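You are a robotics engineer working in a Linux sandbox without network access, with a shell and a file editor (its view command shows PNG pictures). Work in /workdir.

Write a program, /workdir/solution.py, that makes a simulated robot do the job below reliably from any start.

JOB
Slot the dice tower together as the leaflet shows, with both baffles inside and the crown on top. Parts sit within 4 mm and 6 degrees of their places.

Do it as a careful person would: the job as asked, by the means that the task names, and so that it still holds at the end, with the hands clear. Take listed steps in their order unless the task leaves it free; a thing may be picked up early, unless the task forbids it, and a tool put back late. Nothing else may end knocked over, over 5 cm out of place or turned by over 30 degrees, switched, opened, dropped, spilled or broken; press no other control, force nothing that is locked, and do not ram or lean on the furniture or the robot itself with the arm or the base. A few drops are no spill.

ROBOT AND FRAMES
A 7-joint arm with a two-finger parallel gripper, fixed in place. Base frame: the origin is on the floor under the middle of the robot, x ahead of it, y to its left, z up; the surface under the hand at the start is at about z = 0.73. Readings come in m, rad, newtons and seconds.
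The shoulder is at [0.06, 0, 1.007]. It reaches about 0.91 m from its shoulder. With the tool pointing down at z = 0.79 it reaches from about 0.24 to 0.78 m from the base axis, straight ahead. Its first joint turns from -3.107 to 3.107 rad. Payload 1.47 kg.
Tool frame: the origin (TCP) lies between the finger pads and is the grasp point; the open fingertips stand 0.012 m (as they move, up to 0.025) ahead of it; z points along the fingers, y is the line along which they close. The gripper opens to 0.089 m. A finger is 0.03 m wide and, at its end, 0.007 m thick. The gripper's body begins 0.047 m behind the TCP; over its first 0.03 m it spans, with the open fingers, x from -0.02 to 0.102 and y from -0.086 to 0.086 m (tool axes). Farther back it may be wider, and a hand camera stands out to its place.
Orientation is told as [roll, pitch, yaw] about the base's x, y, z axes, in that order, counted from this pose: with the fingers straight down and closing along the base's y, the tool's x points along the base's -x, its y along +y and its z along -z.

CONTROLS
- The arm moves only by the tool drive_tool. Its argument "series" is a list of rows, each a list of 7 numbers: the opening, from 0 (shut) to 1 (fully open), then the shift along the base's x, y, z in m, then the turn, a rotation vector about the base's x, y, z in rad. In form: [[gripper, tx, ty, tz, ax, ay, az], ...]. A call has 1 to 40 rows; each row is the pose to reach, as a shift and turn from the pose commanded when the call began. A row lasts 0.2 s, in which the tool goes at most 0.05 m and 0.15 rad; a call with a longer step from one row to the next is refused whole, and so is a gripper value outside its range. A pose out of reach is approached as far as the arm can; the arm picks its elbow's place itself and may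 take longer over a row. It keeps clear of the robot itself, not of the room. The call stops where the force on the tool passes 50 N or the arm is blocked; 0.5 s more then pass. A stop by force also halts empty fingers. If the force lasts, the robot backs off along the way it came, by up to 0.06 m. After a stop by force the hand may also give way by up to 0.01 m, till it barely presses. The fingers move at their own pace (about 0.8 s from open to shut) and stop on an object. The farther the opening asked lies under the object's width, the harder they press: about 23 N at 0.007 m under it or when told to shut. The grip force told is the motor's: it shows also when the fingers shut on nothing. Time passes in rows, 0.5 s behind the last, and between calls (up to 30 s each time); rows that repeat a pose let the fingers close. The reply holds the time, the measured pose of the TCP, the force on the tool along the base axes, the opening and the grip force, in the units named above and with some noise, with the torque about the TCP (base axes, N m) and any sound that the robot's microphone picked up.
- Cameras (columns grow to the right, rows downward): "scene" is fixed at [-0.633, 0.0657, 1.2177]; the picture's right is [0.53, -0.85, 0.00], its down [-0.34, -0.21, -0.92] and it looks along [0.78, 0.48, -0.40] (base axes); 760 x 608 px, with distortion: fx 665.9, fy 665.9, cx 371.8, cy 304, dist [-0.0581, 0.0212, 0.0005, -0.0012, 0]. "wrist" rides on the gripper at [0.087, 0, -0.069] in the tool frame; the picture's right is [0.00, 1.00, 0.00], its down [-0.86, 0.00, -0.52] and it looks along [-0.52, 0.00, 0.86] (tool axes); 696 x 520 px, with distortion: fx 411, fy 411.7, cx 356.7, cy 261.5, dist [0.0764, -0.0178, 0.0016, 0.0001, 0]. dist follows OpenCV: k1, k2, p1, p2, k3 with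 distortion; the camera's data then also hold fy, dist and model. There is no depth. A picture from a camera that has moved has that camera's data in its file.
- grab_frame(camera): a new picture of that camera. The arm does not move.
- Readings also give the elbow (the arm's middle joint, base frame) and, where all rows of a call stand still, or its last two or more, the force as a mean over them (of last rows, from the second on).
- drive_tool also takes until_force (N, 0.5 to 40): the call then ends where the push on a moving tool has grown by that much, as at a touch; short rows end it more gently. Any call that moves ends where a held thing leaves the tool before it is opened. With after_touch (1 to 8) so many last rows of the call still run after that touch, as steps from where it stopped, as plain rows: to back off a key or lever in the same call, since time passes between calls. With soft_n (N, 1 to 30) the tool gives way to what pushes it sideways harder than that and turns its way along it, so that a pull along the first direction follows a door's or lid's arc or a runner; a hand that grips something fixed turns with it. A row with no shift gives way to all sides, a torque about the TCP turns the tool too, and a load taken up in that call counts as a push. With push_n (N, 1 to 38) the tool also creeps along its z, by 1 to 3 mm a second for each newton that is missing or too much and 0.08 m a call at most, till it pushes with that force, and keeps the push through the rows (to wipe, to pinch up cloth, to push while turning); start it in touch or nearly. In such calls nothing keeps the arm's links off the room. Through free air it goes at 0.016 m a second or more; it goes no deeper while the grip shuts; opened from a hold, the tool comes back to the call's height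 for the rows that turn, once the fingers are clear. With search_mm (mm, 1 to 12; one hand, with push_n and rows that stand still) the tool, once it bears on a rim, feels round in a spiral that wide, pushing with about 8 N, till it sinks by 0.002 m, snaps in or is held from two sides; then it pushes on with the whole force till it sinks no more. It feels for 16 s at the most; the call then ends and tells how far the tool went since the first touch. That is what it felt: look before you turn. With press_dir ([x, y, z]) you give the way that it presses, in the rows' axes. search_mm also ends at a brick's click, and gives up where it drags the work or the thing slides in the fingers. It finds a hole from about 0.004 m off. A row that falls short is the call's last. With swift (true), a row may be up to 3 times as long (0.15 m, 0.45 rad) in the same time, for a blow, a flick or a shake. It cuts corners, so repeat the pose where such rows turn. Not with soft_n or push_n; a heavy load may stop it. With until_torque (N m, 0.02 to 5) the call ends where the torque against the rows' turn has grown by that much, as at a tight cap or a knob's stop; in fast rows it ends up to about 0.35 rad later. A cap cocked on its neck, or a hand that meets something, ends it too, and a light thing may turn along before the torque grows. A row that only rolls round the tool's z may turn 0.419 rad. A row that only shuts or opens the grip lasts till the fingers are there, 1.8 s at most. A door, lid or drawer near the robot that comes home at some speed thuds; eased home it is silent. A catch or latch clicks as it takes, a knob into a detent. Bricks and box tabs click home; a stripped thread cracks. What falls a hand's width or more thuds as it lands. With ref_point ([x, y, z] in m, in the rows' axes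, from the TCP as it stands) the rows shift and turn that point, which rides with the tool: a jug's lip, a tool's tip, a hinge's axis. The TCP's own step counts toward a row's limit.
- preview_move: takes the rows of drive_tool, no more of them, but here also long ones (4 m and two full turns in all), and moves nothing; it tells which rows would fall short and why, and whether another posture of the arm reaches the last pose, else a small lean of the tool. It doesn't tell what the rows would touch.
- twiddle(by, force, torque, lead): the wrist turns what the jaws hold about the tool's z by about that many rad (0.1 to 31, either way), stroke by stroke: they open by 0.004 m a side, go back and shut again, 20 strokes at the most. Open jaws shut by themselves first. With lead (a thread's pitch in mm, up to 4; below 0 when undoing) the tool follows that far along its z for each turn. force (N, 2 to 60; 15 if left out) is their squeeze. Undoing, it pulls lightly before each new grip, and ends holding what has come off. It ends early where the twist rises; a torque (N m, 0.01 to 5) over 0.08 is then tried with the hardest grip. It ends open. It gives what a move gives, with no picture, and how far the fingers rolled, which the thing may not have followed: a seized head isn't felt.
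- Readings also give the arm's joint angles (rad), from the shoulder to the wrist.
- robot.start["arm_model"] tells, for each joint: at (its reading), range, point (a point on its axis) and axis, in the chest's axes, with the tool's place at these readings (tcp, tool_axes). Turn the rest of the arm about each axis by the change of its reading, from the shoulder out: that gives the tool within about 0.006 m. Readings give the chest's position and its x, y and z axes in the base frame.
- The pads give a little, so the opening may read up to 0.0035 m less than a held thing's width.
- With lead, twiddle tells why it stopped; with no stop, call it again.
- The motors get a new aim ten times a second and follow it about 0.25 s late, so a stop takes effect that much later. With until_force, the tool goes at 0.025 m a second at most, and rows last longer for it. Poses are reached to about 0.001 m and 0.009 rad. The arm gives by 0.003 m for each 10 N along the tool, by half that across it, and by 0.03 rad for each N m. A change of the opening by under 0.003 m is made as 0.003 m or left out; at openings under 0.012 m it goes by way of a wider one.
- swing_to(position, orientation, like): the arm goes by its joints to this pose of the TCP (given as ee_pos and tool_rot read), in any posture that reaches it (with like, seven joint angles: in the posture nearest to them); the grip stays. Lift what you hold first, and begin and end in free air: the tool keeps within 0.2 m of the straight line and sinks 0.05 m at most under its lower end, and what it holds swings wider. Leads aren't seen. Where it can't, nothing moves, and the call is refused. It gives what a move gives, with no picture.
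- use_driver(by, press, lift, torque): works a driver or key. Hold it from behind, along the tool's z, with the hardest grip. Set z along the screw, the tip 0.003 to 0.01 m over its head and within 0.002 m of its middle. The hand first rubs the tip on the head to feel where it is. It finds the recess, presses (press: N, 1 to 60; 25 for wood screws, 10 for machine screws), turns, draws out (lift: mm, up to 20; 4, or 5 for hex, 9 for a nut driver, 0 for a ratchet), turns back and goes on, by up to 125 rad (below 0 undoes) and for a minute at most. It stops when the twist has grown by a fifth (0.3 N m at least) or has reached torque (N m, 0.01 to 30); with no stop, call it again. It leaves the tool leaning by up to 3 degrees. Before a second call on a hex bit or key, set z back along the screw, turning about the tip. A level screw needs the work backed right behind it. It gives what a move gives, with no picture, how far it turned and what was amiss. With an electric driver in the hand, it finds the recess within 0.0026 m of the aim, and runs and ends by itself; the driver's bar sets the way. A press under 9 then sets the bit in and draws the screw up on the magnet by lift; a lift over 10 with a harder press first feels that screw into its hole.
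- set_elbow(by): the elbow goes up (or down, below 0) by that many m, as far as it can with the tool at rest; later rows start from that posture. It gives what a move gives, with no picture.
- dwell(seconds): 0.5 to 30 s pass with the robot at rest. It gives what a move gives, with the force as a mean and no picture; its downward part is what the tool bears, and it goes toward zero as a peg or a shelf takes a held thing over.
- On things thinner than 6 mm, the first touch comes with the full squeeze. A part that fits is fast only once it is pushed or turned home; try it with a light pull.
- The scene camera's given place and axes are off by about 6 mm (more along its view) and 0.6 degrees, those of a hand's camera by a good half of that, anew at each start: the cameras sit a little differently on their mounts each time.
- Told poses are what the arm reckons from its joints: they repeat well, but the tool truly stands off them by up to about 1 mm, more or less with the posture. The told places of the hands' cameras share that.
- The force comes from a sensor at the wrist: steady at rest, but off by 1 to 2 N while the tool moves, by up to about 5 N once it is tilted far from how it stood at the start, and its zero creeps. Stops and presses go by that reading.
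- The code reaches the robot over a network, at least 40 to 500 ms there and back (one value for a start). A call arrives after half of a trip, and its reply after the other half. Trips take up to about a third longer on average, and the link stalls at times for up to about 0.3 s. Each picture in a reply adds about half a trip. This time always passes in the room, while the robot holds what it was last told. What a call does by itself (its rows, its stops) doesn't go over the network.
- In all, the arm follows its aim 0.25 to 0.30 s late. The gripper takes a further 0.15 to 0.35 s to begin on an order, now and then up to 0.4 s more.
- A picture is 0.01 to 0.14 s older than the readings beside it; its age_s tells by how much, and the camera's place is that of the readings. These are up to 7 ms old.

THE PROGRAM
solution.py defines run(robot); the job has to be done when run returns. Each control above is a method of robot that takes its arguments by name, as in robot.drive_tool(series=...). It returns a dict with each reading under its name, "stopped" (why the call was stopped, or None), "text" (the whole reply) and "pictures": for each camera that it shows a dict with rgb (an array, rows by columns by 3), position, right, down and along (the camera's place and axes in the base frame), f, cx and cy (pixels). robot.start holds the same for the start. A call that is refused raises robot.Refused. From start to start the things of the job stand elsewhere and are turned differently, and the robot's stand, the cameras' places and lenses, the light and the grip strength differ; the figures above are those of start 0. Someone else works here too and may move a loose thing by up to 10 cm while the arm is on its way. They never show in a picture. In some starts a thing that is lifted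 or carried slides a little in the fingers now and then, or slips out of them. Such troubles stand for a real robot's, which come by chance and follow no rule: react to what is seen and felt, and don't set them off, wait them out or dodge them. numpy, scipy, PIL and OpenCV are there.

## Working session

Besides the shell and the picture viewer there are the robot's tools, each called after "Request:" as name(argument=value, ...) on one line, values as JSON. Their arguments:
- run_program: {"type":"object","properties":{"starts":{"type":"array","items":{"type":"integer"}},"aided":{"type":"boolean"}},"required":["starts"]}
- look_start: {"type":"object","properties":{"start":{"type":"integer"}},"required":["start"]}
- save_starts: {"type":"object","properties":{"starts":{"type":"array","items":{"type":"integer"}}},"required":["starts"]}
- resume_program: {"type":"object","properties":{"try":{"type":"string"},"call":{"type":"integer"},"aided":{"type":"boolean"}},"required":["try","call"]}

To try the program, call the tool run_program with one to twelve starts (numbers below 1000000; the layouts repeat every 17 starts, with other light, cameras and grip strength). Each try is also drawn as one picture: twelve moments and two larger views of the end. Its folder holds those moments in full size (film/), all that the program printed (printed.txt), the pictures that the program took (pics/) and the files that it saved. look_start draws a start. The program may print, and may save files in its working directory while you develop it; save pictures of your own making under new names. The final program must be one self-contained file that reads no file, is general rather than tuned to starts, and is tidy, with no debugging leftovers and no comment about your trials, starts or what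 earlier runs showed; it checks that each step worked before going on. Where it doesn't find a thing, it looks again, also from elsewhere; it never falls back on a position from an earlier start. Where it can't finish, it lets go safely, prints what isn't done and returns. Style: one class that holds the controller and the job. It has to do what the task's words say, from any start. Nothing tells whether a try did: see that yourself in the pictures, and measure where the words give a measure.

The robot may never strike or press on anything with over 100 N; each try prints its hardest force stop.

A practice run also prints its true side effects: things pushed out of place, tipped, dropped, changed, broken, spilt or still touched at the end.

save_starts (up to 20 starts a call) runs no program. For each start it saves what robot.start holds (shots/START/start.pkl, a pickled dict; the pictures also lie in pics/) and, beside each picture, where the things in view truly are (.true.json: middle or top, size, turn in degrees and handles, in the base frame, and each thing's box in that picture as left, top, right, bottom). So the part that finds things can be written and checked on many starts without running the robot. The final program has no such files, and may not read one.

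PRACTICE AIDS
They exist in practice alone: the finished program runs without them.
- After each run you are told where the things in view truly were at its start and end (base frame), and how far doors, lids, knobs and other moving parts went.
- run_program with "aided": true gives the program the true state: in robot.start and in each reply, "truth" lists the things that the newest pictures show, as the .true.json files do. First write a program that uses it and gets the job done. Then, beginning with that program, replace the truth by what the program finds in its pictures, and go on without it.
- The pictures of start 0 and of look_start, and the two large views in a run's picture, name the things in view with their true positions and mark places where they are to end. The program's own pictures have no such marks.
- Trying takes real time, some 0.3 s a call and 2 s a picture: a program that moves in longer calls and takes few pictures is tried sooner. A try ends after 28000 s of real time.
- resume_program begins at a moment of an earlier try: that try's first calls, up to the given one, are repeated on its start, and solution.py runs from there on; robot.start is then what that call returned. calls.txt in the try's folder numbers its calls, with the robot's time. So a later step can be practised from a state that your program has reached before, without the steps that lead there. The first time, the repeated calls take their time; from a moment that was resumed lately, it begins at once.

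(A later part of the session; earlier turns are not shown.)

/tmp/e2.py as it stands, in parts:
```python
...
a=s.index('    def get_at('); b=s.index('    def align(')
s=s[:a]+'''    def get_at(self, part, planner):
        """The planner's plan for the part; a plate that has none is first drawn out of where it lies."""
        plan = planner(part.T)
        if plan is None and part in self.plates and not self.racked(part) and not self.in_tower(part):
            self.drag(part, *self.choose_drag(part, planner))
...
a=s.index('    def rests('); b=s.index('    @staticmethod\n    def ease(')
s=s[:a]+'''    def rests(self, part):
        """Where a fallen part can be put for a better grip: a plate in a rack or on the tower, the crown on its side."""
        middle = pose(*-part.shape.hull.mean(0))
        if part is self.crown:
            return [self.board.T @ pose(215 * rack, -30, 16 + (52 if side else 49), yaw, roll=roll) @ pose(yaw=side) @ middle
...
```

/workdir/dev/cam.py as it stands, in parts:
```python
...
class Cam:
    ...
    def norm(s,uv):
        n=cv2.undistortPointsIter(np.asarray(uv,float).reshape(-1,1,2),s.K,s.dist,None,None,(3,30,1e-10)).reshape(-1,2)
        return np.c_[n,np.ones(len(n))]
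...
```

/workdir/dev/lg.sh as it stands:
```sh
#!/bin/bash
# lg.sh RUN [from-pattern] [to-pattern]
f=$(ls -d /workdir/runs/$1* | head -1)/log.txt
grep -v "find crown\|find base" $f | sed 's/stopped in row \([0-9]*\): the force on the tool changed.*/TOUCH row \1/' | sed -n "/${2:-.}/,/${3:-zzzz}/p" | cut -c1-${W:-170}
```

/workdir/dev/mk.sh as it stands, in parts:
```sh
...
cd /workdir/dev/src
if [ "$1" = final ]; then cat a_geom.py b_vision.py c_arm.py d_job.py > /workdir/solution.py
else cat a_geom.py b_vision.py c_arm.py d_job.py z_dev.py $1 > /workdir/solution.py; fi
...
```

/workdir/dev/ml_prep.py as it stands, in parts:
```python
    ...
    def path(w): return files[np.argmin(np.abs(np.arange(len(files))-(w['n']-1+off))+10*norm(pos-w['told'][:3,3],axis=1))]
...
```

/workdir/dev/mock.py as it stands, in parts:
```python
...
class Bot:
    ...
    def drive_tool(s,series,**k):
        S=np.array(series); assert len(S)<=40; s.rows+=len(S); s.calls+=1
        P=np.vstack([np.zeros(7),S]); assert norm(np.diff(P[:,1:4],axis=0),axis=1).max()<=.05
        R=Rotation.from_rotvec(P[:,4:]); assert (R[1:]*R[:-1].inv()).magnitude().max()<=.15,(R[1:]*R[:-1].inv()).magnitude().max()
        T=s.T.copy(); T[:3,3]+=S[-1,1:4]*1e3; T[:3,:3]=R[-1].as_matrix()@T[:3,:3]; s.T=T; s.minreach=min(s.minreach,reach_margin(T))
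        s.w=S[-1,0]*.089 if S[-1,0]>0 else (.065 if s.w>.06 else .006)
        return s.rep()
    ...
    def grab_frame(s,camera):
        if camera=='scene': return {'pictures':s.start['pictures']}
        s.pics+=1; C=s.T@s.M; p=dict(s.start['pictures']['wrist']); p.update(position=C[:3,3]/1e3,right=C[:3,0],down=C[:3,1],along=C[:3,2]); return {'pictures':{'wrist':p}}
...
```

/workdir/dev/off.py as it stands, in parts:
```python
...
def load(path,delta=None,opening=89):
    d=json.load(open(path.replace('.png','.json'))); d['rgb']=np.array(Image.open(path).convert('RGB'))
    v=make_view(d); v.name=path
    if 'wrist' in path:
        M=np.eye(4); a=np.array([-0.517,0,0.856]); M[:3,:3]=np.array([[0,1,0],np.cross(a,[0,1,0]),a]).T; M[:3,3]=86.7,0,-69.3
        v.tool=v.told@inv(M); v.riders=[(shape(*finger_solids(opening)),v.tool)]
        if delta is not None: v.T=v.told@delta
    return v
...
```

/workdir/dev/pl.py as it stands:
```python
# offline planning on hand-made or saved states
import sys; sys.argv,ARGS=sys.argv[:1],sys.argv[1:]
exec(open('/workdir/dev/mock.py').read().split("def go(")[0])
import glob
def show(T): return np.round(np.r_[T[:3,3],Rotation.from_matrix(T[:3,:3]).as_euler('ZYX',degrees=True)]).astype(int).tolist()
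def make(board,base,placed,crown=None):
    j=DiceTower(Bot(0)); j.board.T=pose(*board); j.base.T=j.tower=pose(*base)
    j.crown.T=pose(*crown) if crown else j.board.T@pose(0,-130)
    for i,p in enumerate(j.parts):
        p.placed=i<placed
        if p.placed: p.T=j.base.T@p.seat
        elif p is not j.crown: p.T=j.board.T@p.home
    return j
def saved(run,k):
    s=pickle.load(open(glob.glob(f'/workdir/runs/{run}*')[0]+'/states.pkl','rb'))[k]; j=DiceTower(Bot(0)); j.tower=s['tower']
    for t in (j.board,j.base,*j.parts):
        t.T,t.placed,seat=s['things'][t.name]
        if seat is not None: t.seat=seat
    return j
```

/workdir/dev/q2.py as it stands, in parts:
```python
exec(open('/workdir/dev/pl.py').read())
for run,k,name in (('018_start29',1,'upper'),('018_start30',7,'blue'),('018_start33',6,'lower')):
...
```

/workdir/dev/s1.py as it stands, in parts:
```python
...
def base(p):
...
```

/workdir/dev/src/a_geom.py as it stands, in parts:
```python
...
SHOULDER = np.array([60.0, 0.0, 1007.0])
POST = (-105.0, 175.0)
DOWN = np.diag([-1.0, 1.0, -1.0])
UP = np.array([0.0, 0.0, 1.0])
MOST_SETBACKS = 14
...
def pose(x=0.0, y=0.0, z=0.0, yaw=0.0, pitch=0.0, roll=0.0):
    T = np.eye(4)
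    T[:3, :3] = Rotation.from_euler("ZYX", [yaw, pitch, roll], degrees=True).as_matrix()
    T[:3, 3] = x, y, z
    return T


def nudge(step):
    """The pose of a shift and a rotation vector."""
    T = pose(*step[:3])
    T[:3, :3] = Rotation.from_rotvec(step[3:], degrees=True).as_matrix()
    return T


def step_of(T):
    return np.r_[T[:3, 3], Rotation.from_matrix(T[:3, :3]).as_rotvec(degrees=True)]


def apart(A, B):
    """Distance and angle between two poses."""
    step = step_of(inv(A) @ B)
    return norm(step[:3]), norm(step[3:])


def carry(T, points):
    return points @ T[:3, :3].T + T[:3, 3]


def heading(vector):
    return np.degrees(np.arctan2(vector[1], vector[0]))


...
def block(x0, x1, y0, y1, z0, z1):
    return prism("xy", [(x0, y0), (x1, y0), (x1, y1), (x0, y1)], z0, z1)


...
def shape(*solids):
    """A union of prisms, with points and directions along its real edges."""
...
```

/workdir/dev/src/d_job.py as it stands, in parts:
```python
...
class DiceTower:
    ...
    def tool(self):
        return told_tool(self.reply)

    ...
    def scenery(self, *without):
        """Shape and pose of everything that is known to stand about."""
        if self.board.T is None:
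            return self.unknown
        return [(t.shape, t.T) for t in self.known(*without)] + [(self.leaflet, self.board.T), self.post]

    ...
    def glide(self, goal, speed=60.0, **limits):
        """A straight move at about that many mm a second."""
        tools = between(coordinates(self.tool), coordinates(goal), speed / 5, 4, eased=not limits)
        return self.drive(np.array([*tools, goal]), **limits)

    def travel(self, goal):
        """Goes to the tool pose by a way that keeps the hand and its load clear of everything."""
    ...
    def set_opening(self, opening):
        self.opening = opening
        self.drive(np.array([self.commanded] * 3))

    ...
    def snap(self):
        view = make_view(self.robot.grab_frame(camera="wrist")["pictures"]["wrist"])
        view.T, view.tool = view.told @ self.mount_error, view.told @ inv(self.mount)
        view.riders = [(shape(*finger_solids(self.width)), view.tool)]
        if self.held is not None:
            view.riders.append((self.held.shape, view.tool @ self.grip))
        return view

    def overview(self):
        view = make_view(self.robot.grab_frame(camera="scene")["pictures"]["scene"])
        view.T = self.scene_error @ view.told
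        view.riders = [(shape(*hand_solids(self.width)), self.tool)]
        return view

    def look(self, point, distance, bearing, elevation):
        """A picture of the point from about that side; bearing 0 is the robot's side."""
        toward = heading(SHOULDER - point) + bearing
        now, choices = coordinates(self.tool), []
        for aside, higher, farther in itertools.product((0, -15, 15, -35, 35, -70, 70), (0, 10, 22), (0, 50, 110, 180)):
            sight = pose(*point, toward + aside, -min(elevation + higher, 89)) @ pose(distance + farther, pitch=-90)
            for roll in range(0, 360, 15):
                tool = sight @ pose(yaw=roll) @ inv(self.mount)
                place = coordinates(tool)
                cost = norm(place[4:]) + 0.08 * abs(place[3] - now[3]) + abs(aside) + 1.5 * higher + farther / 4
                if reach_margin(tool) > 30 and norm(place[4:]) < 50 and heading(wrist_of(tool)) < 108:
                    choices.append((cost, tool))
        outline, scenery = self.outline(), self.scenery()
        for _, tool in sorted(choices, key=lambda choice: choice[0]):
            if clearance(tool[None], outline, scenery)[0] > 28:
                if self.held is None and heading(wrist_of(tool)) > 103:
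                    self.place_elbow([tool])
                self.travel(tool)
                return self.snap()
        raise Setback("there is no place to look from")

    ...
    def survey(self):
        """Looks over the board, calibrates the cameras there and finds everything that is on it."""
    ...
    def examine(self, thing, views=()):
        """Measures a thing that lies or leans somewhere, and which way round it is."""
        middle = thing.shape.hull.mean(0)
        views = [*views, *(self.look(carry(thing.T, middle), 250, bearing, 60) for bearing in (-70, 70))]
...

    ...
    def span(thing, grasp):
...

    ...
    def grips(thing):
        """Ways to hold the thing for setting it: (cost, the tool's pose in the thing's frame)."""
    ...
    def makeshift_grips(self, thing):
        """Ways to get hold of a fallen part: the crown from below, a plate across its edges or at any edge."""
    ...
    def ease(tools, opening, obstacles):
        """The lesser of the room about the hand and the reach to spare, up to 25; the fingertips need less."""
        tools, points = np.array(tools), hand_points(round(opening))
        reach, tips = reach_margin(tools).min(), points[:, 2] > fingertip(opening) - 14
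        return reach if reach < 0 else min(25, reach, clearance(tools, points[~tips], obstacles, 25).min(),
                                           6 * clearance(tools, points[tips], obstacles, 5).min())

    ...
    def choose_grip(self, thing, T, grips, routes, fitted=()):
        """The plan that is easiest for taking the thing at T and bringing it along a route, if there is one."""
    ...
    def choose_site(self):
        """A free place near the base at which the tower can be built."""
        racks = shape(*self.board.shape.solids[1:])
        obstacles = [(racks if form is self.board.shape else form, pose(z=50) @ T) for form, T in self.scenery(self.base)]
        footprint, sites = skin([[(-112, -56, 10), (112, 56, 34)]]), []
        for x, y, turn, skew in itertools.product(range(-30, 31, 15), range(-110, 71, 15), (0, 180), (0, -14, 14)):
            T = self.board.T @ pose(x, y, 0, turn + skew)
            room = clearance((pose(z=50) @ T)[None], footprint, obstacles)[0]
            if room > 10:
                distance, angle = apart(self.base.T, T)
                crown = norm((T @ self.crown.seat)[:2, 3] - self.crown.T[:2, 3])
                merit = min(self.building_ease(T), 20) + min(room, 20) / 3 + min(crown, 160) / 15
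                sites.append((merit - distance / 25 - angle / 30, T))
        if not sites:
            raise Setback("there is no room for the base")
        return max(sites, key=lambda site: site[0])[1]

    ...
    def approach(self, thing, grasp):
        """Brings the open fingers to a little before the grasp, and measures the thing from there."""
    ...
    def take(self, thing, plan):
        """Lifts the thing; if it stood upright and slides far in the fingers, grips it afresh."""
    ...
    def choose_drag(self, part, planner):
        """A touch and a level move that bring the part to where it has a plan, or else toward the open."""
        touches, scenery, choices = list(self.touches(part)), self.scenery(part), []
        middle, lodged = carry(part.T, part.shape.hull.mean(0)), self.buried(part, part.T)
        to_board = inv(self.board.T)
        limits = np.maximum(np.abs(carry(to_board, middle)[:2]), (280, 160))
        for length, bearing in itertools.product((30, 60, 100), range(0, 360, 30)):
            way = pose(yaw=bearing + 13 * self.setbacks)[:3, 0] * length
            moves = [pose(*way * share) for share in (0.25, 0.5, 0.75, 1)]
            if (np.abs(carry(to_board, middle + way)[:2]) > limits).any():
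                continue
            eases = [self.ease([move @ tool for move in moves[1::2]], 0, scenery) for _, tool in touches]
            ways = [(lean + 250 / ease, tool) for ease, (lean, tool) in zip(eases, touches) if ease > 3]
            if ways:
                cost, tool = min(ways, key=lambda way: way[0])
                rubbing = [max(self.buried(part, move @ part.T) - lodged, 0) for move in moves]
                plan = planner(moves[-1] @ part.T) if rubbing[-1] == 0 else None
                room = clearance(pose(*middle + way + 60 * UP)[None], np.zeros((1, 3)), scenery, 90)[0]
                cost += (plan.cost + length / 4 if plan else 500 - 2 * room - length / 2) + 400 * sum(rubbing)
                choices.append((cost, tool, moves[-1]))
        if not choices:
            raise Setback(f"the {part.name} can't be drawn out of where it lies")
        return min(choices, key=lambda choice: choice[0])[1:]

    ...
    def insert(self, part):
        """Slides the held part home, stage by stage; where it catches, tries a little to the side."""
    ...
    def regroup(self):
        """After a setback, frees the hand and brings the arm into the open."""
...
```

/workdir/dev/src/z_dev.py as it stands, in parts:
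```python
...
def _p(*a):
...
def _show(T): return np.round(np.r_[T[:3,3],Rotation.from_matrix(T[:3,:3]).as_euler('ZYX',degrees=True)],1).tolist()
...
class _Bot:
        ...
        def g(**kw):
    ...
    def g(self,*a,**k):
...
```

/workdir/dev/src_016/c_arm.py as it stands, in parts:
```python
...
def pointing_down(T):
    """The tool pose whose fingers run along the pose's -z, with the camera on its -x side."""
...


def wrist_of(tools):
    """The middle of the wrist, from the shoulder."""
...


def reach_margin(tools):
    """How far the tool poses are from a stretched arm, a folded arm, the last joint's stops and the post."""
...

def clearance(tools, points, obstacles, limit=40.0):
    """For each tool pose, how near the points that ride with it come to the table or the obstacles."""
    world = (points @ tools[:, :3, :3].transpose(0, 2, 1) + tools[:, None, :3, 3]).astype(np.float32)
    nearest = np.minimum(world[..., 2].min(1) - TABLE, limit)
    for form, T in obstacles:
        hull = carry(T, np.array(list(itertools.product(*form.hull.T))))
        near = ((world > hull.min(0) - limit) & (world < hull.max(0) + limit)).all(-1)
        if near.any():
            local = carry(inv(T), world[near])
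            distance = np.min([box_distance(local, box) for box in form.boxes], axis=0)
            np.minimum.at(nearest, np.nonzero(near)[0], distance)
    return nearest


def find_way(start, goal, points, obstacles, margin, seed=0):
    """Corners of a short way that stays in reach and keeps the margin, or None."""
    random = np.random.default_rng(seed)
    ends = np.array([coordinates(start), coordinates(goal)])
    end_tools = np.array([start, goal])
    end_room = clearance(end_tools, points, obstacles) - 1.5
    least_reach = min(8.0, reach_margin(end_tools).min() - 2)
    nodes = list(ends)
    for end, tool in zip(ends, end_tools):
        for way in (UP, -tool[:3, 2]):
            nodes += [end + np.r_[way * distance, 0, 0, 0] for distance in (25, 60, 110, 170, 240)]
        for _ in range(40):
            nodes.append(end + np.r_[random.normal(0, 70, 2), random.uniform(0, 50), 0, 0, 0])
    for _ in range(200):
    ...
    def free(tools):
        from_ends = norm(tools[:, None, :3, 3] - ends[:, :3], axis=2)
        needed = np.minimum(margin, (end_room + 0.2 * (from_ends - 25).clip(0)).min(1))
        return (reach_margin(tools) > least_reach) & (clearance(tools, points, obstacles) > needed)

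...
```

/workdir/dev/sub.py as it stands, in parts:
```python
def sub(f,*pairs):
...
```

```bash
cd /workdir/dev; for r in 019_start27 019_start22; do echo $r; awk '/^> drag/{f=1} f&&(/^  #.* [0-9]+ (4 )? ?\[/||/truth/||/guess/){print} /SETBACK|> take|> survey/{if(f)print; f=0}' ../runs/$r/log.txt | sed 's/J\[.*\] sw[-0-9]*//; s/stopped in.*/TOUCH/' | awk '/TOUCH/{c=2; print; next} c>1{print; c--; next} /truth|guess|SETB/{print}' | cut -c1-150 | head -24; done
```

```text
019_start27
  #160 t507 8 4 [400.1 608.6 769.1] F[-0.2 -0.7 0.8] w0.0  TOUCH
  #161 t515 35  [482.2 553.9 768.7] F[-2.4 0.9 5.1] w0.0   
   truth [('dice tower ', 628, 687, 863, -49.0, 0), ('slotted sid', 469, 553, 742, -22.0, 90)]
     guess second side wall fit296.. 11 9 14 16 -> None
!! SETBACK the second side wall has tipped or turned
  #206 t694 8 4 [470.1 559.3 772.6] F[-0.1 -0.6 0.5] w0.0  TOUCH
  #207 t698 35  [459.0 599.7 780.0] F[0.2 -0.2 0.4] w0.0  TOUCH
  #208 t701 8  [457.6 598.9 798.4] F[-0.1 -0.4 0.0] w0.0   the wrist leant on something, up to 6 N hardest press of base, trunk or arm so far: 57 N
   truth [('dice tower ', 372, 419, 772, -30.0, 0), ('dice tower ', 629, 688, 863, -49.0, 0), ('red end pan', 550, 306, 806, -45.0, 0), ('slotted sid'
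     guess second side wall fit389.. 18 24 23 20 -> None
!! SETBACK the second side wall has tipped or turned
  #250 t883 8 4 [457.6 571.5 768.9] F[-0.2 -0.8 0.5] w0.0  TOUCH
  #251 t891 35  [537.7 510.3 768.8] F[-0.3 -0.3 5.9] w0.0   hardest press of base, trunk or arm so far: 57 N
   truth [('dice tower ', 370, 414, 772, -32.0, 0), ('dice tower ', 633, 690, 863, -49.0, 0), ('slotted sid', 344, 476, 856, -32.0, 0), ('slotted sid'
     guess second side wall fit482.. 10 11 13 9 -> None
!! SETBACK the second side wall has tipped or turned
  #294 t1061 9 4 [526.2 515.4 768.7] F[0.0 -1.0 1.0] w0.0  TOUCH
  #295 t1069 35  [434.5 559.8 768.9] F[1.4 0.0 6.1] w0.0   hardest press of base, trunk or arm so far: 57 N
   truth [('slotted sid', 470, 562, 742, 16.0, 90)]
     guess second side wall fit575.. 20 20 17 23 -> None
!! SETBACK the second side wall has tipped or turned
  #340 t1239 9 4 [470.5 563.1 768.9] F[0.0 -0.7 0.6] w0.0  TOUCH
  #341 t1247 35  [543.7 497.9 768.7] F[-3.3 0.5 7.1] w0.0   hardest press of base, trunk or arm so far: 57 N
   truth [('slotted sid', 533, 509, 742, 14.0, 90)]
019_start22
  #253 t812 8 4 [73.0 714.5 793.7] F[0.4 -0.3 0.1] w0.0  TOUCH
  #254 t818 21  [18.5 736.3 786.8] F[3.4 0.0 5.6] w0.0   
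   truth [('slotted sid', 136, 632, 856, 167.0, 0), ('slotted sid', 50, 712, 761, 83.0, 90)]
     guess second side wall fit443.. 15 13 13 13 -> None
!! SETBACK the second side wall has tipped or turned
  #299 t1001 9 4 [52.4 717.6 792.8] F[0.4 -0.4 0.0] w0.0  TOUCH
  #300 t1009 35  [-45.1 732.9 788.3] F[1.1 -0.1 5.9] w0.0   
   truth [('dice tower ', 69, 606, 772, 169.0, 0), ('slotted sid', 131, 633, 856, 169.0, 0), ('slotted sid', 23, 715, 761, 90.0, 90)]
     guess second side wall fit536.. 31 15 19 26 -> None
!! SETBACK the second side wall has tipped or turned
  #347 t1186 8 4 [27.7 718.2 794.2] F[0.5 -0.3 -0.9] w0.0  TOUCH
  #348 t1193 35  [124.5 730.1 773.9] F[0.5 0.1 -1.3] w0.0   the wrist leant on something, up to 17 N
   truth [('dice tower ', 70, 606, 772, 169.0, 0), ('slotted sid', 95, 724, 742, 84.0, 90)]
     guess second side wall fit629.. 19 13 22 20 -> None
!! SETBACK the second side wall has tipped or turned
  #391 t1370 22  [94.1 741.7 784.6] F[-1.0 -0.3 -1.0] w0.0  TOUCH
  #392 t1372 8  [93.5 741.2 802.2] F[-1.0 0.0 -1.2] w0.0   the forearm leant on something, up to 6 N hardest press of base, trunk or arm so far: 55 N
   truth [('blue end pa', -159, 591, 832, 0.0, 0), ('green felt ', 56, 582, 742, 0.0, 0), ('red end pan', 271, 594, 806, 0.0, 0), ('slotted sid', 130,
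     guess second side wall fit722.. 28 33 29 30 -> None
!! SETBACK the second side wall has tipped or turned
  #436 t1569 8 4 [99.2 726.2 773.1] F[0.3 -0.3 -0.9] w0.0  TOUCH
  #437 t1577 35  [-0.7 726.7 773.3] F[0.5 0.5 5.1] w0.0   hardest press of base, trunk or arm so far: 55 N
   truth [('dice tower ', 69, 605, 772, 169.0, 0), ('slotted sid', -5, 725, 742, 86.0, 90), ('slotted sid', 130, 633, 856, 169.0, 0)]
     guess second side wall fit815.. 60 39 40 55 -> [-109.8, 733.1, 742.0, 85.8, 0.5, -89.9]
```

```bash
cd /workdir/runs; python3 - <<'EOF'
from PIL import Image
import glob
ims=[]
for r in ('019_start22','019_start27','019_start33'):
    f=sorted(glob.glob(r+'/pics/*_scene.png'))[-1]; im=Image.open(f); ims.append(im.crop((130,130,680,560)))
W=Image.new('RGB',(1650,430))
for i,im in enumerate(ims): W.paste(im,(550*i,0))
W.save('/workdir/pics/a.png')
EOF
```

```text
(no output)
```

View /workdir/pics/a.png

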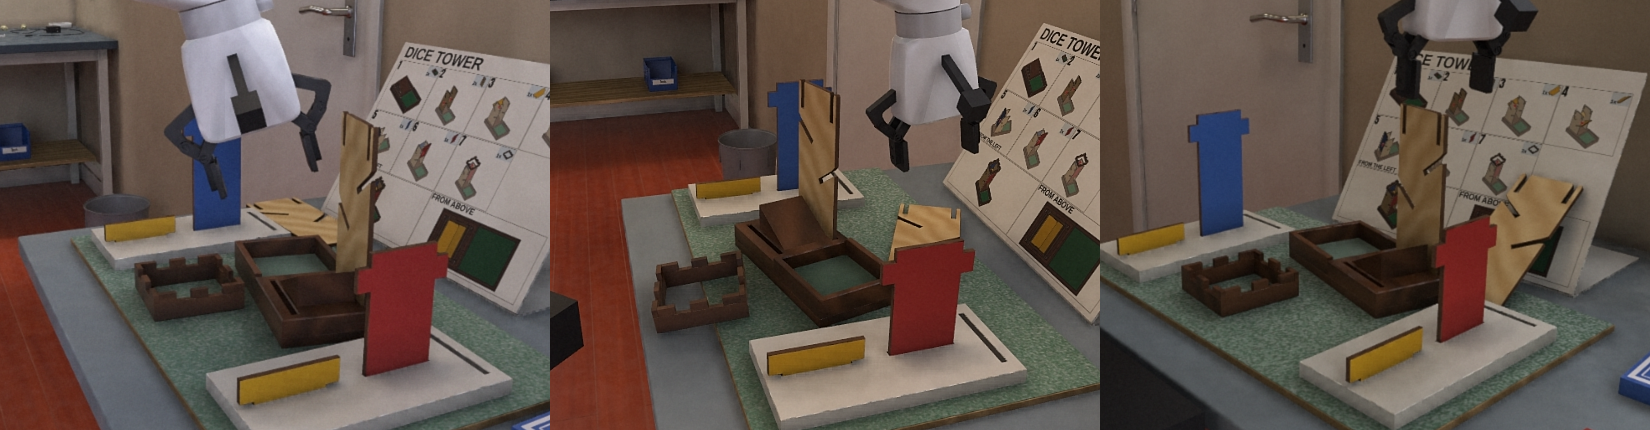

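```bash
cd /workdir/runs; for d in 01[3-9]*; do n=$(grep -c "leant\|hardest" $d/log.txt); [ $n -gt 0 ] && echo $d $n; done; grep -h -B1 "leant" 01[3-9]*/log.txt | grep "^  #" | sed 's/stopped in.*robot/STOP/' | cut -c1-260 | head -20; for r in 019_start27 019_start22; do grep -n -B2 -m1 "hardest" $r/log.txt | cut -c1-330; done
```

```text
019_start22 403
019_start27 97
  #348 t1193 35  [124.5 730.1 773.9] F[0.5 0.1 -1.3] w0.0 J[1.4 1.1 0.3 0.9 -0.7 1.0 -1.6] sw32  the wrist leant on something, up to 17 N
  #349 t1196 8  [127.2 725.4 785.3] F[0.0 -0.1 -1.4] w0.0 J[1.4 1.1 0.3 1.0 -0.7 1.1 -1.6] sw32  the wrist leant on something, up to 17 N
  #388 t1361 24  [106.2 720.2 821.2] F[-1.2 -0.2 -1.0] w0.0 J[1.3 1.1 0.2 0.9 0.2 1.1 1.7] sw11  
  #389 t1365 13 4 [89.9 726.6 780.0] F[-0.7 -0.1 -1.0] w0.0 J[1.3 1.1 0.2 0.9 0.2 1.1 1.7] sw10  the forearm leant on something, up to 9 N
  #390 t1368 9 4 [91.8 730.7 780.8] F[-1.0 -0.2 -1.1] w0.0 J[1.3 1.1 0.2 0.9 0.2 1.0 1.7] sw10  the forearm leant on something, up to 21 N
  #391 t1370 22  [94.1 741.7 784.6] F[-1.0 -0.3 -1.0] w0.0 J[1.4 1.1 0.2 0.9 0.2 1.0 1.7] sw8 stopped in row 6: the arm was blocked (forearm on something outside); the commanded pose is now the measured one the forearm leant on something, up to 56 N hardest pr
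  #392 t1372 8  [93.5 741.2 802.2] F[-1.0 0.0 -1.2] w0.0 J[1.4 1.1 0.2 0.8 0.2 1.1 1.7] sw9  the forearm leant on something, up to 6 N hardest press of base, trunk or arm so far: 55 N
  #520 t1878 35  [140.2 752.5 781.4] F[0.2 -0.5 -1.0] w0.0 J[1.4 1.2 0.3 0.8 -0.7 1.1 -1.7] sw25 stopped in row 33: the arm was blocked (hand on something outside); the commanded pose is now the measured one the wrist leant on something, up to 54 N hardest pre
  #521 t1881 8  [140.8 750.8 798.8] F[0.1 -0.4 -0.9] w0.0 J[1.4 1.2 0.3 0.8 -0.7 1.1 -1.7] sw25  the wrist leant on something, up to 5 N hardest press of base, trunk or arm so far: 55 N
  #207 t698 35  [459.0 599.7 780.0] F[0.2 -0.2 0.4] w0.0 J[1.0 0.9 -0.1 1.3 0.6 0.7 2.0] sw-26 stopped in row 17: the arm was blocked (hand on something outside); the commanded pose is now the measured one the wrist leant on something, up to 57 N hardest press
  #208 t701 8  [457.6 598.9 798.4] F[-0.1 -0.4 0.0] w0.0 J[1.0 0.9 -0.1 1.3 0.5 0.7 2.0] sw-25  the wrist leant on something, up to 6 N hardest press of base, trunk or arm so far: 57 N
337-  #206 t694 8 4 [470.1 559.3 772.6] F[-0.1 -0.6 0.5] w0.0 J[1.0 0.9 -0.1 1.4 0.6 0.7 1.9] sw-26 stopped in row 7: the force on the tool changed by as much as was asked; the commanded pose now lies on the row's line, as far along as the tool got stopped in row 7: the force on the tool changed by as much as was asked; the comm
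338-     NOT ARRIVED [-1.54, -0.27, -3.83, -0.03, 0.23, -0.09]
339:  #207 t698 35  [459.0 599.7 780.0] F[0.2 -0.2 0.4] w0.0 J[1.0 0.9 -0.1 1.3 0.6 0.7 2.0] sw-26 stopped in row 17: the arm was blocked (hand on something outside); the commanded pose is now the measured one the wrist leant on something, up to 57 N hardest press of base, trunk or arm so far: 57 N stopped in row 17: the arm was
653-  #390 t1368 9 4 [91.8 730.7 780.8] F[-1.0 -0.2 -1.1] w0.0 J[1.3 1.1 0.2 0.9 0.2 1.0 1.7] sw10  the forearm leant on something, up to 21 N
654-     NOT ARRIVED [-3.94, -5.13, -11.61, 1.25, -0.4, -0.34]
655:  #391 t1370 22  [94.1 741.7 784.6] F[-1.0 -0.3 -1.0] w0.0 J[1.4 1.1 0.2 0.9 0.2 1.0 1.7] sw8 stopped in row 6: the arm was blocked (forearm on something outside); the commanded pose is now the measured one the forearm leant on something, up to 56 N hardest press of base, trunk or arm so far: 55 N stopped in row 6: the arm w
```

```bash
cd /workdir/dev; python3 - <<'EOF'
import pickle,numpy as np
s=pickle.load(open('/workdir/shots/0/start.pkl','rb')); m=s['arm_model']
print({k:(v if k!='joints' else None) for k,v in m.items()} if isinstance(m,dict) else m)
for j in m.get('joints',[]): print(j)
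EOF
```

```text
{'at': [2.01551, -0.13265, 0.01379, 1.78757, 0.00175, 1.48685, -1.11212], 'range': [[-3.05433, 3.05433], [-2.02458, 2.05949], [-3.05433, 3.05433], [-0.05236, 3.15905], [-3.05433, 3.05433], [-1.65806, 3.10669], [-3.05433, 3.05433]], 'point': [[0.06, 0.0, 0.0], [0.06, 0.0, 0.0], [0.0767, -0.035, 0.2904], [0.0536, 0.0117, 0.2974], [-0.1004, 0.3235, 0.3458], [-0.1004, 0.3235, 0.3458], [-0.134, 0.3917, 0.2488]], 'axis': [[0.0, 0.0, 1.0], [-0.9027, -0.4302, 0.0], [0.0569, -0.1193, 0.9912], [-0.8967, -0.4426, -0.0018], [-0.4409, 0.8936, -0.0841], [-0.8968, -0.4424, 0.0], [0.0001, -0.0002, -1.0]], 'slides': [False, False, False, False, False, False, False], 'tcp': [-0.134, 0.3916, 0.099], 'tool_axes': [[-1.0, 0.0004, -0.0001], [0.0004, 1.0, -0.0002], [0.0001, -0.0002, -1.0]]}
```

```bash
cd /workdir/dev; W=200 ./lg.sh 013_start19 "set_part blue" "SETBACK" | sed 's/J\[.*\] sw[-0-9]*//' | cut -c1-170 | head -16; W=200 ./lg.sh 014_start36 "set_part crown" "SETBACK" | sed 's/J\[.*\] sw[-0-9]*//' | cut -c1-170| grep "plan cost\|load"; grep -h "plan cost" -B1 ../runs/01[345]*/log.txt | grep -A1 "side wall" | grep "plan cost" | sed 's/.*grasp \[\([^]]*\)\].*/\1/' | awk -F, '{print $3,$5}' | sort | uniq -c | sort -rn | head
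```

```text
> set_part blue end panel cpu 102
> choose_grip blue end panel cpu 102
     grasp [0.0, 0.0, -22.0, 0.0, -0.0, -8.0] goal [100.9, 619.7, 961.0, 89.9, -0.1, -0.0]
> take blue end panel cpu 103
  #165 t533 3  [129.8 643.9 1051.8] F[0.8 -0.1 0.7] w15.9   
  #166 t537 14  [-206.6 595.6 967.5] F[0.7 -0.1 0.5] w15.9   
    fit224 approach blue end v[55] share 0.63 n 124 step [0.13 0.23 -0.12 0.0 -0.0 -0.01]
  #168 t539 3  [-206.4 597.0 961.2] F[0.7 -0.3 0.6] w15.9   
  #169 t542 13 5 [-207.1 604.7 903.1] F[0.6 -0.2 0.7] w15.9   
     arrived [-0.02, -0.37, 0.15, -0.09, 0.07, 0.03]
  #170 t544 3  [-207.0 604.7 903.3] F[0.7 -0.1 0.6] w5.9   
  #171 t547 10  [-206.9 604.3 933.5] F[0.6 -0.2 0.1] w5.9   
     load fit225.. 75 73 73 54 52 48 45 46 40 60 change [0.8, 0.1, 0.7, -0.0, 0.1, -0.3] centre [-207.0, 605.0, 863.0]
  #174 t552 24  [-90.1 594.1 1049.8] F[0.4 -0.4 0.5] w0.0  stopped in row 10: the held thing left the tool; the commanded pose is now the measured one stopped in ro
  #175 t554 dwell  [-90.0 594.1 1049.8] F[0.6 -0.4 0.7] w0.0   
!! SETBACK the blue end panel slipped out of the fingers
     plan cost 20 grasp [0.0, 46.0, 35.0, 180.0, 0.0, 180.0] tool [53.0, 462.0, 774.0, 204.0, 0.0, 0.0] -> [61.0, 574.0, 989.0, -0.0, 0.0, 0.0] out [0.0, -0.0, 45.0]
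     load fit438.. 70 72 72 69 53 28 25 31 29 61 change [-0.6, -0.4, 0.3, 0.1, 0.2, -0.0] centre [73.0, 419.0, 800.0]
     plan cost 20 grasp [0.0, 46.0, 35.0, 180.0, 0.0, 180.0] tool [-6.0, 416.0, 773.0, -37.0, 0.0, 0.0] -> [61.0, 574.0, 988.0, -0.0, 0.0, -0.0] out [0.0, -0.0, 45.0]
     load fit500.. 64 67 65 63 40 31 32 35 32 59 change [-1.7, -0.2, -0.1, -0.0, -0.1, -0.1] centre [21.0, 452.0, 799.0]
     load fit510.. 68 65 68 68 52 21 26 27 26 51 change [0.6, 0.1, -0.1, 0.5, -0.8, 0.1] centre [60.0, 620.0, 1007.0]
     load fit521.. 68 65 67 66 32 30 27 32 28 48 change [0.0, 0.1, 0.1, 0.2, -0.1, 0.0] centre [60.0, 619.0, 984.0]
     14  -24.0  0.0
     11  -16.0  0.0
      4  -19.2  -24.0
      3  -12.8  -16.0
      2  -9.6  -32.0
      2  -11.2  -24.0
```

```bash
cd /workdir/dev; cat > /tmp/e3.py <<'EOF'
import sys,re; sys.path.insert(0,'/workdir/dev')
from sub import sub
sub('c_arm.py',
('''def clearance(tools, points, obstacles, limit=40.0):
    """For each tool pose, how near the points that ride with it come to the table or the obstacles."""
    world = (points @ tools[:, :3, :3].transpose(0, 2, 1) + tools[:, None, :3, 3]).astype(np.float32)
    nearest''','''def room(world, obstacles, limit):
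    """For each set of points, how near they come to the table or the obstacles."""
    nearest'''),
('''def find_way(''','''def clearance(poses, points, obstacles, limit=40.0):
    """For each pose, the room about the points that ride with it."""
    world = points @ poses[:, :3, :3].transpose(0, 2, 1) + poses[:, None, :3, 3]
    return room(world.astype(np.float32), obstacles, limit)


def forearms(tools):
    """Points in the forearm from the wrist's bend on, for each tool pose, with the elbow at its highest."""
    axis, wrist = tools[:, :3, 2], wrist_of(tools)
    toward = -wrist
    for _ in range(2):
        bend = wrist + 76 * unit(np.cross(axis, np.cross(toward, axis)))
        length, back = norm(bend, axis=1, keepdims=True), -unit(bend)
        cosine = ((length ** 2 + 351 ** 2 - 298 ** 2) / (2 * 351 * length)).clip(-1, 1)
        toward = back * cosine + unit(UP - back[:, 2:] * back) * np.sqrt(1 - cosine ** 2)
    return SHOULDER + np.stack([bend + along * toward for along in (0, 50, 100, 150)], axis=1)


def arm_clearance(tools, points, obstacles, limit=40.0):
    """The room about the points that ride with the tool, and about the forearm."""
    return np.minimum(clearance(tools, points, obstacles, limit),
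                      room(forearms(tools), obstacles, limit + FOREARM_RADIUS) - FOREARM_RADIUS)


def find_way('''),
('end_room = clearance(','end_room = arm_clearance('),('& (clearance(tools','& (arm_clearance(tools'))
sub('a_geom.py',('POST = (-105.0, 175.0)\n','POST = (-105.0, 175.0)\nFOREARM_RADIUS = 65.0\n'),
('def heading(','''def unit(vectors):
    return vectors / norm(vectors, axis=-1, keepdims=True)


def heading('''))
sub('d_job.py',('if clearance(tool[None], outline, scenery)[0] > 28','if arm_clearance(tool[None], outline, scenery)[0] > 28'),
('min(25, reach, clearance(tools, points[~tips]','min(25, reach, arm_clearance(tools, points[~tips]'),
('''                room = clearance(pose(*middle + way + 60 * UP)[None], np.zeros((1, 3)), scenery, 90)[0]
                cost += (plan.cost + length / 4 if plan else 500 - 2 * room - length / 2) + 400 * sum(rubbing)''',
'''                free = room((middle + way + 60 * UP)[None, None], scenery, 90)[0]
                cost += (plan.cost + length / 4 if plan else 500 - 2 * free - length / 2) + 400 * sum(rubbing)'''),
('''            room = clearance((pose(z=50) @ T)[None], footprint, obstacles)[0]
            if room > 10:''','''            free = clearance((pose(z=50) @ T)[None], footprint, obstacles)[0]
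            if free > 10:'''),('min(room, 20) / 3','min(free, 20) / 3'))
EOF
python3 /tmp/e3.py; cat > q3.py <<'EOF'
exec(open('/workdir/dev/pl.py').read())
M=pickle.load(open('/workdir/shots/0/start.pkl','rb'))['arm_model']
def fk(J):
    P=np.array(M['point'])*1e3+[0,0,1007]; A=np.array(M['axis']); T=np.eye(4); T[:3,:3]=np.array(M['tool_axes']).T; T[:3,3]=np.array(M['tcp'])*1e3+[0,0,1007]
    G=np.eye(4); pts=[]
    for p,a,q,q0 in zip(P,A,J,M['at']):
        pts.append(carry(G,p)); G=G@pose(*p)@nudge(np.r_[0,0,0,a*np.degrees(q-q0)])@pose(*-p)
    return G@T,pts
for run,k,tcp,J in (('019_start27',3,[459,599.7,780],[1.0,0.9,-0.1,1.3,0.6,0.7,2.0]),('019_start22',5,[124.5,730.1,773.9],[1.4,1.1,0.3,0.9,-0.7,1.0,-1.6]),('019_start22',6,[89.9,726.6,780],[1.3,1.1,0.2,0.9,0.2,1.1,1.7])):
    j=saved(run,k); T,pts=fk(J); d=tcp-T[:3,3]; T[:3,3]=tcp
    F=forearms(T[None])[0]; print(run,'fk off',d.round(),'bend',(pts[5]+d).round(),'model',F[0].round(),'room',[round(room(f[None,None],j.scenery(),200)[0]) for f in F])
for run in ('019_start27','019_start22'):
  for k in range(1,20):
    try: j=saved(run,k)
    except IndexError: break
    w=[w for w in j.walls if w.T is not None and abs(w.T[2,1])>.99]
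    if w:
        p=w[0]; here=j.scenery(p); G=[(c,g) for c,g in j.makeshift_grips(p) if j.span(p,g)==90]
        print(run,k,carry(inv(j.board.T)@p.T,p.shape.hull.mean(0)).round(),round(heading((inv(j.board.T)@p.T)[:3,2])),'best %.0f'%max(j.ease([p.T@g@pose(z=-b) for b in (0,25,60)],89,here) for c,g in G),
         'without leaflet %.0f'%max(j.ease([p.T@g@pose(z=-b) for b in (0,25,60)],89,here[:-2]) for c,g in G))
EOF
python3 q3.py
```

```text
019_start27 fk off [  1. -12. -20.] bend [407. 460. 991.] model [411. 454. 988.] room [33, 59, 103, 151]
019_start22 fk off [-18. -26. -41.] bend [ 68. 602. 991.] model [ 63. 601. 989.] room [54, 101, 149, 199]
019_start22 fk off [-24.   6. -17.] bend [ 151.  624. 1009.] model [ 153.  624. 1008.] room [47, 77, 120, 168]
019_start22 7 [-63. 143.   3.] 175 best -0 without leaflet -0
019_start22 8 [ -1. 158.   3.] 175 best -17 without leaflet -17
019_start22 10 [-31. 140.   3.] 174 best -1 without leaflet -1
019_start22 11 [-129.  154.    2.] 177 best -1 without leaflet -1
019_start22 12 [-230.  145.    2.] 178 best -1 without leaflet -1
019_start22 13 [-197.  141.    2.] -180 best -2 without leaflet -2
019_start22 15 [-129.  161.    2.] 180 best -17 without leaflet -17
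019_start22 16 [-27. 157.   2.] 178 best -16 without leaflet -16
019_start22 17 [-121.  142.    3.] -179 best -8 without leaflet -8
019_start22 18 [-224.  154.    3.] -178 best -24 without leaflet -24
019_start22 19 [-193.  143.    2.] -178 best -12 without leaflet -12
```

```bash
cd /workdir/dev; python3 - <<'EOF'
import sys; sys.path.insert(0,'/workdir/dev')
from sub import sub
sub('a_geom.py',('FOREARM_RADIUS = 65.0','FOREARM_RADIUS = 68.0'))
EOF
cat > /tmp/drop.py <<'EOF'

def _try(self,wall,lean):
    middle=pose(*wall.shape.hull.mean(0)); best=[]
    for face,turn in itertools.product((90,-90),(0,180)):
        g=pointing_down(middle@pose(roll=face)@pose(yaw=90)@pose(z=15*np.sin(np.radians(abs(lean)))-2,yaw=turn,pitch=lean)@pose(z=13))
        best.append((self.ease([wall.T@g@pose(z=-b) for b in (0,25,60)],89,self.scenery(wall)[:-2]),g))
    e,g=max(best,key=lambda b:b[0]); _p('EASE',e,_show(g))
    self.approach(wall,g); goal=wall.T@g
    self.glide(goal@pose(z=-10),25,until_force=3); self.snap()
    for f in (3,8,8,8):
        self.glide(goal,3,until_force=f); self.reply=self.robot.dwell(seconds=0.5); _p('   left',step_of(inv(self.tool)@goal).round(1).tolist())
        if apart(self.tool,goal)[0]<1.5: break
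    self.snap(); self.set_opening(0); self.glide(pose(z=30)@self.tool,20); self.snap(); self.overview()
    self.glide(pose(z=-30)@self.tool,20,until_force=5); self.set_opening(89); self.glide(self.tool@pose(z=-60),20); self.snap()
def _main(self):
    self.survey(); wall=self.walls[1]; self.tower=self.base.T
    plan=self.choose_grip(wall,wall.T,self.grips(wall),[[pose(z=40)@wall.T]]); self.take(wall,plan)
    T=self.board.T@pose(75,145,2,yaw=-90,roll=-25)@pose(z=210)
    T=max((T,T@pose(yaw=180)),key=lambda T:reach_margin(T@plan.grasp)); self.leaflet=shape(block(-330,330,300,450,0,130))
    self.travel(pose(z=10)@T@plan.grasp); self.glide(T@plan.grasp,20,until_force=4); self.held=None; self.set_opening(89); self.glide(self.tool@pose(z=-50))
    wall.T=None; self.setbacks=1; self.regroup(); self.survey(); _p('WALL',_show(inv(self.board.T)@wall.T))
    for lean in (0,40,-40):
        try: _try(self,wall,lean); self.examine(wall)
        except Setback: pass
DiceTower.main=_main
EOF
./mk.sh /tmp/drop.py; python3 -c "
exec(open('/workdir/dev/pl.py').read()); print((pose(75,145,2,yaw=-90,roll=-25)@pose(z=210))[:3,3])"
```

```text
[163.74983497 145.         192.32463528]
```

Request:
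run_program(starts=[25], aided=true)

```text
start 25: the program ran to its end; ended at 436 s after 157 calls; force stops 0; side effects: none; picture: runs/020_start25/film.png
truly, at the start (base frame, m): dice tower base middle [0.083, 0.525, 0.772], turned 107.0 degrees; slotted side wall middle [-0.157, 0.575, 0.844], turned 0.0 degrees; slotted side wall middle [0.273, 0.575, 0.844], turned 0.0 degrees; yellow baffle middle [-0.157, 0.393, 0.76], turned 0.0 degrees; yellow baffle middle [0.273, 0.393, 0.76], turned 0.0 degrees; blue end panel middle [-0.157, 0.505, 0.832], turned 0.0 degrees; red end panel middle [0.273, 0.505, 0.806], turned 0.0 degrees; tower crown middle [0.063, 0.323, 0.755], turned 19.0 degrees; green felt board middle [0.058, 0.495, 0.742], turned 0.0 degrees
truly, at the end (base frame, m): dice tower base middle [0.084, 0.524, 0.772], turned 107.0 degrees; slotted side wall middle [-0.156, 0.575, 0.844], turned 0.0 degrees; slotted side wall middle [0.236, 0.641, 0.742], turned -92.0 degrees; yellow baffle middle [-0.156, 0.393, 0.76], turned 0.0 degrees; yellow baffle middle [0.273, 0.391, 0.76], turned 0.0 degrees; blue end panel middle [-0.156, 0.505, 0.832], turned 0.0 degrees; red end panel middle [0.274, 0.504, 0.806], turned 0.0 degrees; tower crown middle [0.063, 0.322, 0.755], turned 19.0 degrees; blue card deck middle [0.458, 0.58, 0.739], turned 4.0 degrees; dice tower leaflet middle [0.17, 0.807, 0.863], turned 1.0 degrees; green felt board middle [0.059, 0.494, 0.742], turned 0.0 degrees; red mailer left inner wall middle [0.477, 0.402, 0.731], turned to 0.0 degrees (shut 90.0, open 0.0); red mailer left lid wing middle [0.571, 0.587, 0.731], turned to 0.0 degrees (shut 90.0, open 0.0)
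truly, parts that move: red mailer left inner wall turns from 90 (shut) to 0 (open) degrees: 0 at the start, 0 to 0 on the way, 0 at the end; red mailer left lid wing turns from 90 (shut) to 0 (open) degrees: 0 at the start, 0 to 0 on the way, 0 at the end; red mailer left wall top turns from 90 (shut) to 0 (open) degrees: 0 at the start, 0 to 0 on the way, 0 at the end; red mailer left back ear turns from 90 (shut) to 0 (open) degrees: 0 at the start, 0 to 0 on the way, 0 at the end; red mailer left outer wall turns from 90 (shut) to 0 (open) degrees: -0 at the start, -0 to -0 on the way, -0 at the end
cpu 78 calls 157 pics 49
```

```bash
cd /workdir/dev; W=175 ./lg.sh 020_start25 "WALL" | sed 's/J\[.*\] sw[-0-9]*//' | grep -v "arrived\|ARRIVED" | cut -c1-140 | head -75
```

```text
WALL [280.9, 146.4, 2.6, -90.0, -0.3, -90.3]
EASE -22.204004 [0.0, -11.0, -105.0, 90.0, 90.0, 0.0]
  #71 t239 3  [264.2 617.1 887.7] F[-0.4 0.3 0.1] w88.9   
  #72 t245 23  [217.7 629.7 866.6] F[-0.2 0.4 -0.4] w88.9   
  #73 t250 22  [232.8 640.9 818.8] F[-0.5 0.2 -0.2] w88.9   
    fit152 approach second s v[26] share 0.81 n 295 step [0.13 0.32 0.52 0.14 0.05 0.28]
  #75 t252 4  [233.4 640.7 810.5] F[-0.4 0.4 0.1] w88.9   
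  #76 t254 11 3 [233.3 640.6 762.8] F[-0.6 1.8 0.1] w88.9   
   truth [('blue end pa', -157, 505, 833, 0.0, 0)]
  #78 t257 18 3 [233.1 641.0 759.5] F[-0.2 1.8 0.9] w88.9  TOUCH row 10
  #79 t258 dwell  [233.1 641.1 759.6] F[-0.2 1.8 0.6] w88.9   
   left [0.2, -0.6, 6.8, -0.1, 0.2, -0.2]
  #80 t262 13 8 [232.7 641.2 759.4] F[-0.4 1.8 1.0] w88.9  TOUCH row 12
  #81 t263 dwell  [232.5 639.8 759.1] F[-0.9 2.0 0.5] w88.9   
   left [-0.4, 0.7, 6.3, -0.0, 0.1, 0.2]
  #82 t266 12 8 [232.8 639.9 759.1] F[-0.3 1.1 1.0] w89.3  TOUCH row 10
  #83 t267 dwell  [232.8 640.0 759.6] F[0.0 1.4 0.6] w88.9   
   left [-0.1, 0.4, 6.8, 0.5, 0.2, 0.1]
  #84 t270 13 8 [232.7 639.8 759.0] F[0.2 1.5 1.9] w89.3  TOUCH row 12
  #85 t271 dwell  [232.8 638.7 759.1] F[-1.0 1.6 2.0] w89.3   
   left [-0.1, 1.8, 6.3, 0.1, 0.1, -0.1]
  #87 t274 3  [234.5 641.7 769.3] F[-0.9 -1.0 13.8] w0.0   
  #88 t277 14  [232.9 638.6 788.9] F[-0.1 0.3 -0.1] w0.0   
   truth [('dice tower ', 83, 525, 772, 108.0, 0), ('slotted sid', 231, 659, 742, -91.0, 90)]
  #91 t280 9 5 [233.2 639.1 769.3] F[0.0 0.5 0.3] w0.0  TOUCH row 8
  #92 t283 3  [232.7 638.4 768.7] F[0.1 0.6 -0.5] w88.9   
  #93 t288 25  [232.7 638.1 828.9] F[0.1 0.2 -0.2] w88.9   
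   truth [('slotted sid', 230, 647, 742, -89.0, 90)]
> examine second side wall cpu 72
  #95 t291 5  [192.7 637.6 887.1] F[-0.2 0.2 -0.2] w88.9   
  #97 t297 23  [200.1 634.8 904.7] F[-0.1 0.3 0.0] w88.9   
  #98 t302 23  [265.9 616.9 887.6] F[0.1 0.4 -0.2] w88.9   
     guess second side wall fit153.. 64 43 37 55 -> [335.9, 649.1, 743.6, -88.7, -1.0, -89.9]
EASE -8.651701 [-0.0, -17.6, -113.4, -90.0, -50.0, -0.0]
  #100 t304 3  [265.8 616.9 887.6] F[0.1 0.4 -0.1] w88.9   
  #101 t309 17  [180.3 646.6 810.4] F[-0.4 -0.1 0.0] w88.9   
    fit161 approach second s v[34] share 0.75 n 316 step [-0.22 1.93 -0.31 -0.05 -0.02 0.24]
  #103 t311 4  [184.9 647.1 803.7] F[-0.1 0.0 -0.1] w88.9   
  #104 t314 11 3 [215.4 646.8 766.5] F[-0.2 0.1 0.0] w88.9   
  #106 t318 18 3 [219.5 646.4 762.8] F[-0.6 -0.2 1.0] w89.3  TOUCH row 13
  #107 t319 dwell  [219.2 646.7 762.9] F[-0.3 -0.4 0.6] w88.9   
   left [-0.2, -0.1, 4.9, -0.1, -0.0, -0.2]
  #108 t321 10 8 [220.5 647.8 762.1] F[-1.7 -1.6 5.4] w89.3   
  #109 t322 dwell  [220.5 647.8 762.1] F[-1.1 -1.3 5.6] w89.3   
   left [-0.7, 1.0, 3.4, 0.3, -0.0, 0.1]
  #110 t325 8 8 [220.5 647.9 761.8] F[-2.4 -1.4 7.0] w89.3   
  #111 t326 dwell  [220.5 647.9 761.8] F[-2.3 -1.2 7.0] w89.3   
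   left [-0.5, 1.1, 3.2, 0.4, -0.2, 0.3]
  #112 t328 7 8 [220.6 647.9 761.8] F[-2.4 -1.3 6.8] w89.3   
  #113 t329 dwell  [220.6 647.9 761.8] F[-2.4 -1.1 6.9] w89.3   
   left [-0.6, 1.0, 3.1, 0.4, -0.2, 0.3]
   truth [('slotted sid', 231, 647, 742, -89.0, 90)]
  #115 t333 3  [218.5 653.6 772.6] F[-0.7 0.8 7.8] w50.9  stopped in row 3: the held thing left the tool; the commanded pose is now the 
  #116 t336 14  [218.9 652.2 798.7] F[-0.4 0.4 -0.4] w0.0   
   truth [('blue end pa', -156, 505, 832, 0.0, 0), ('dice tower ', 84, 524, 772, 107.0, 0), ('green felt ', 59, 494, 742, 0.0, 0), ('red end
  #119 t339 9 5 [218.8 651.9 773.3] F[-0.2 -0.3 0.5] w0.0  TOUCH row 8
  #120 t342 3  [219.2 652.0 773.0] F[-0.3 0.1 0.3] w88.9   
  #121 t347 25  [181.1 650.9 818.4] F[-0.1 0.0 0.0] w88.9   
   truth [('slotted sid', 236, 641, 742, -92.0, 90)]
> examine second side wall cpu 74
  #123 t353 23  [186.8 646.7 855.1] F[0.1 0.5 -0.3] w88.9   
  #124 t358 22  [190.8 643.7 886.6] F[0.4 0.0 -0.1] w88.9   
  #126 t364 22  [228.1 632.9 886.8] F[0.1 0.3 0.0] w88.9   
  #127 t369 22  [262.9 623.3 887.2] F[0.2 0.4 0.1] w88.9   
     guess second side wall fit162.. 60 30 31 48 -> [341.3, 637.3, 744.1, -91.7, -1.6, -89.7]
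EASE -22.266043 [-0.0, -17.6, -113.4, 90.0, 50.0, 0.0]
  #129 t371 3  [262.8 623.4 887.2] F[0.0 0.4 0.0] w88.9   
  #130 t378 26  [218.4 643.0 868.5] F[-0.6 0.1 -0.4] w88.9   
  #131 t384 26  [186.2 644.2 810.5] F[-0.6 0.3 0.0] w88.9   
    fit170 approach second s v[42] share 0.82 n 311 step [0.09 1.47 0.18 -0.25 -0.05 1.08]
  #133 t385 3  [190.0 642.2 804.8] F[-0.4 0.2 -0.4] w88.9   
  #134 t387 11 3 [206.5 642.0 786.1] F[-1.0 -0.1 1.6] w88.9  TOUCH row 7
  #136 t390 29 3 [206.3 641.9 785.6] F[-0.5 0.4 -0.2] w88.9  TOUCH row 7
  #137 t391 dwell  [206.4 641.9 785.7] F[-0.5 0.2 -0.2] w88.9   
   left [-0.4, -0.5, 33.7, 0.3, -0.5, 0.1]
```

```bash
cd /workdir; sed -n '75,79p;103,107p' runs/020_start25/calls.txt; cat > solution.py <<'EOF'
import numpy as np
def run(robot):
    def show(t,r): print(t,np.round(np.array(r['ee_pos'])*1e3,1).tolist(),r['ft_force'],round(r['width']*1e3,1),(r['stopped'] or '')[:40]); return r
    z0=robot.start['ee_pos'][2]
    r=show('touch',robot.drive_tool(series=[[1,0,0,-0.0005*i,0,0,0] for i in range(1,14)],until_force=3))
    for n in (10,16,24,32):
        r=show(n,robot.drive_tool(series=[[1,0,0,0,0,0,0]]*12,push_n=n))
        if r['ee_pos'][2]<0.7545: break
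    show('up',robot.drive_tool(series=[[1,0,0,0.001,0,0,0]]*2))
    show('shut',robot.drive_tool(series=[[0,0,0,0,0,0,0]]*3))
    show('lift',robot.drive_tool(series=[[0,0,0,0.003*i,0,0,0] for i in range(1,15)]))
    robot.grab_frame(camera='wrist')
EOF
```

```text
75 251.5 s drive_tool
76 254.4 s drive_tool
77 254.5 s grab_frame
78 257.3 s drive_tool
79 258.5 s dwell
103 311.0 s drive_tool
104 313.9 s drive_tool
105 314.1 s grab_frame
106 317.5 s drive_tool
107 318.7 s dwell
```

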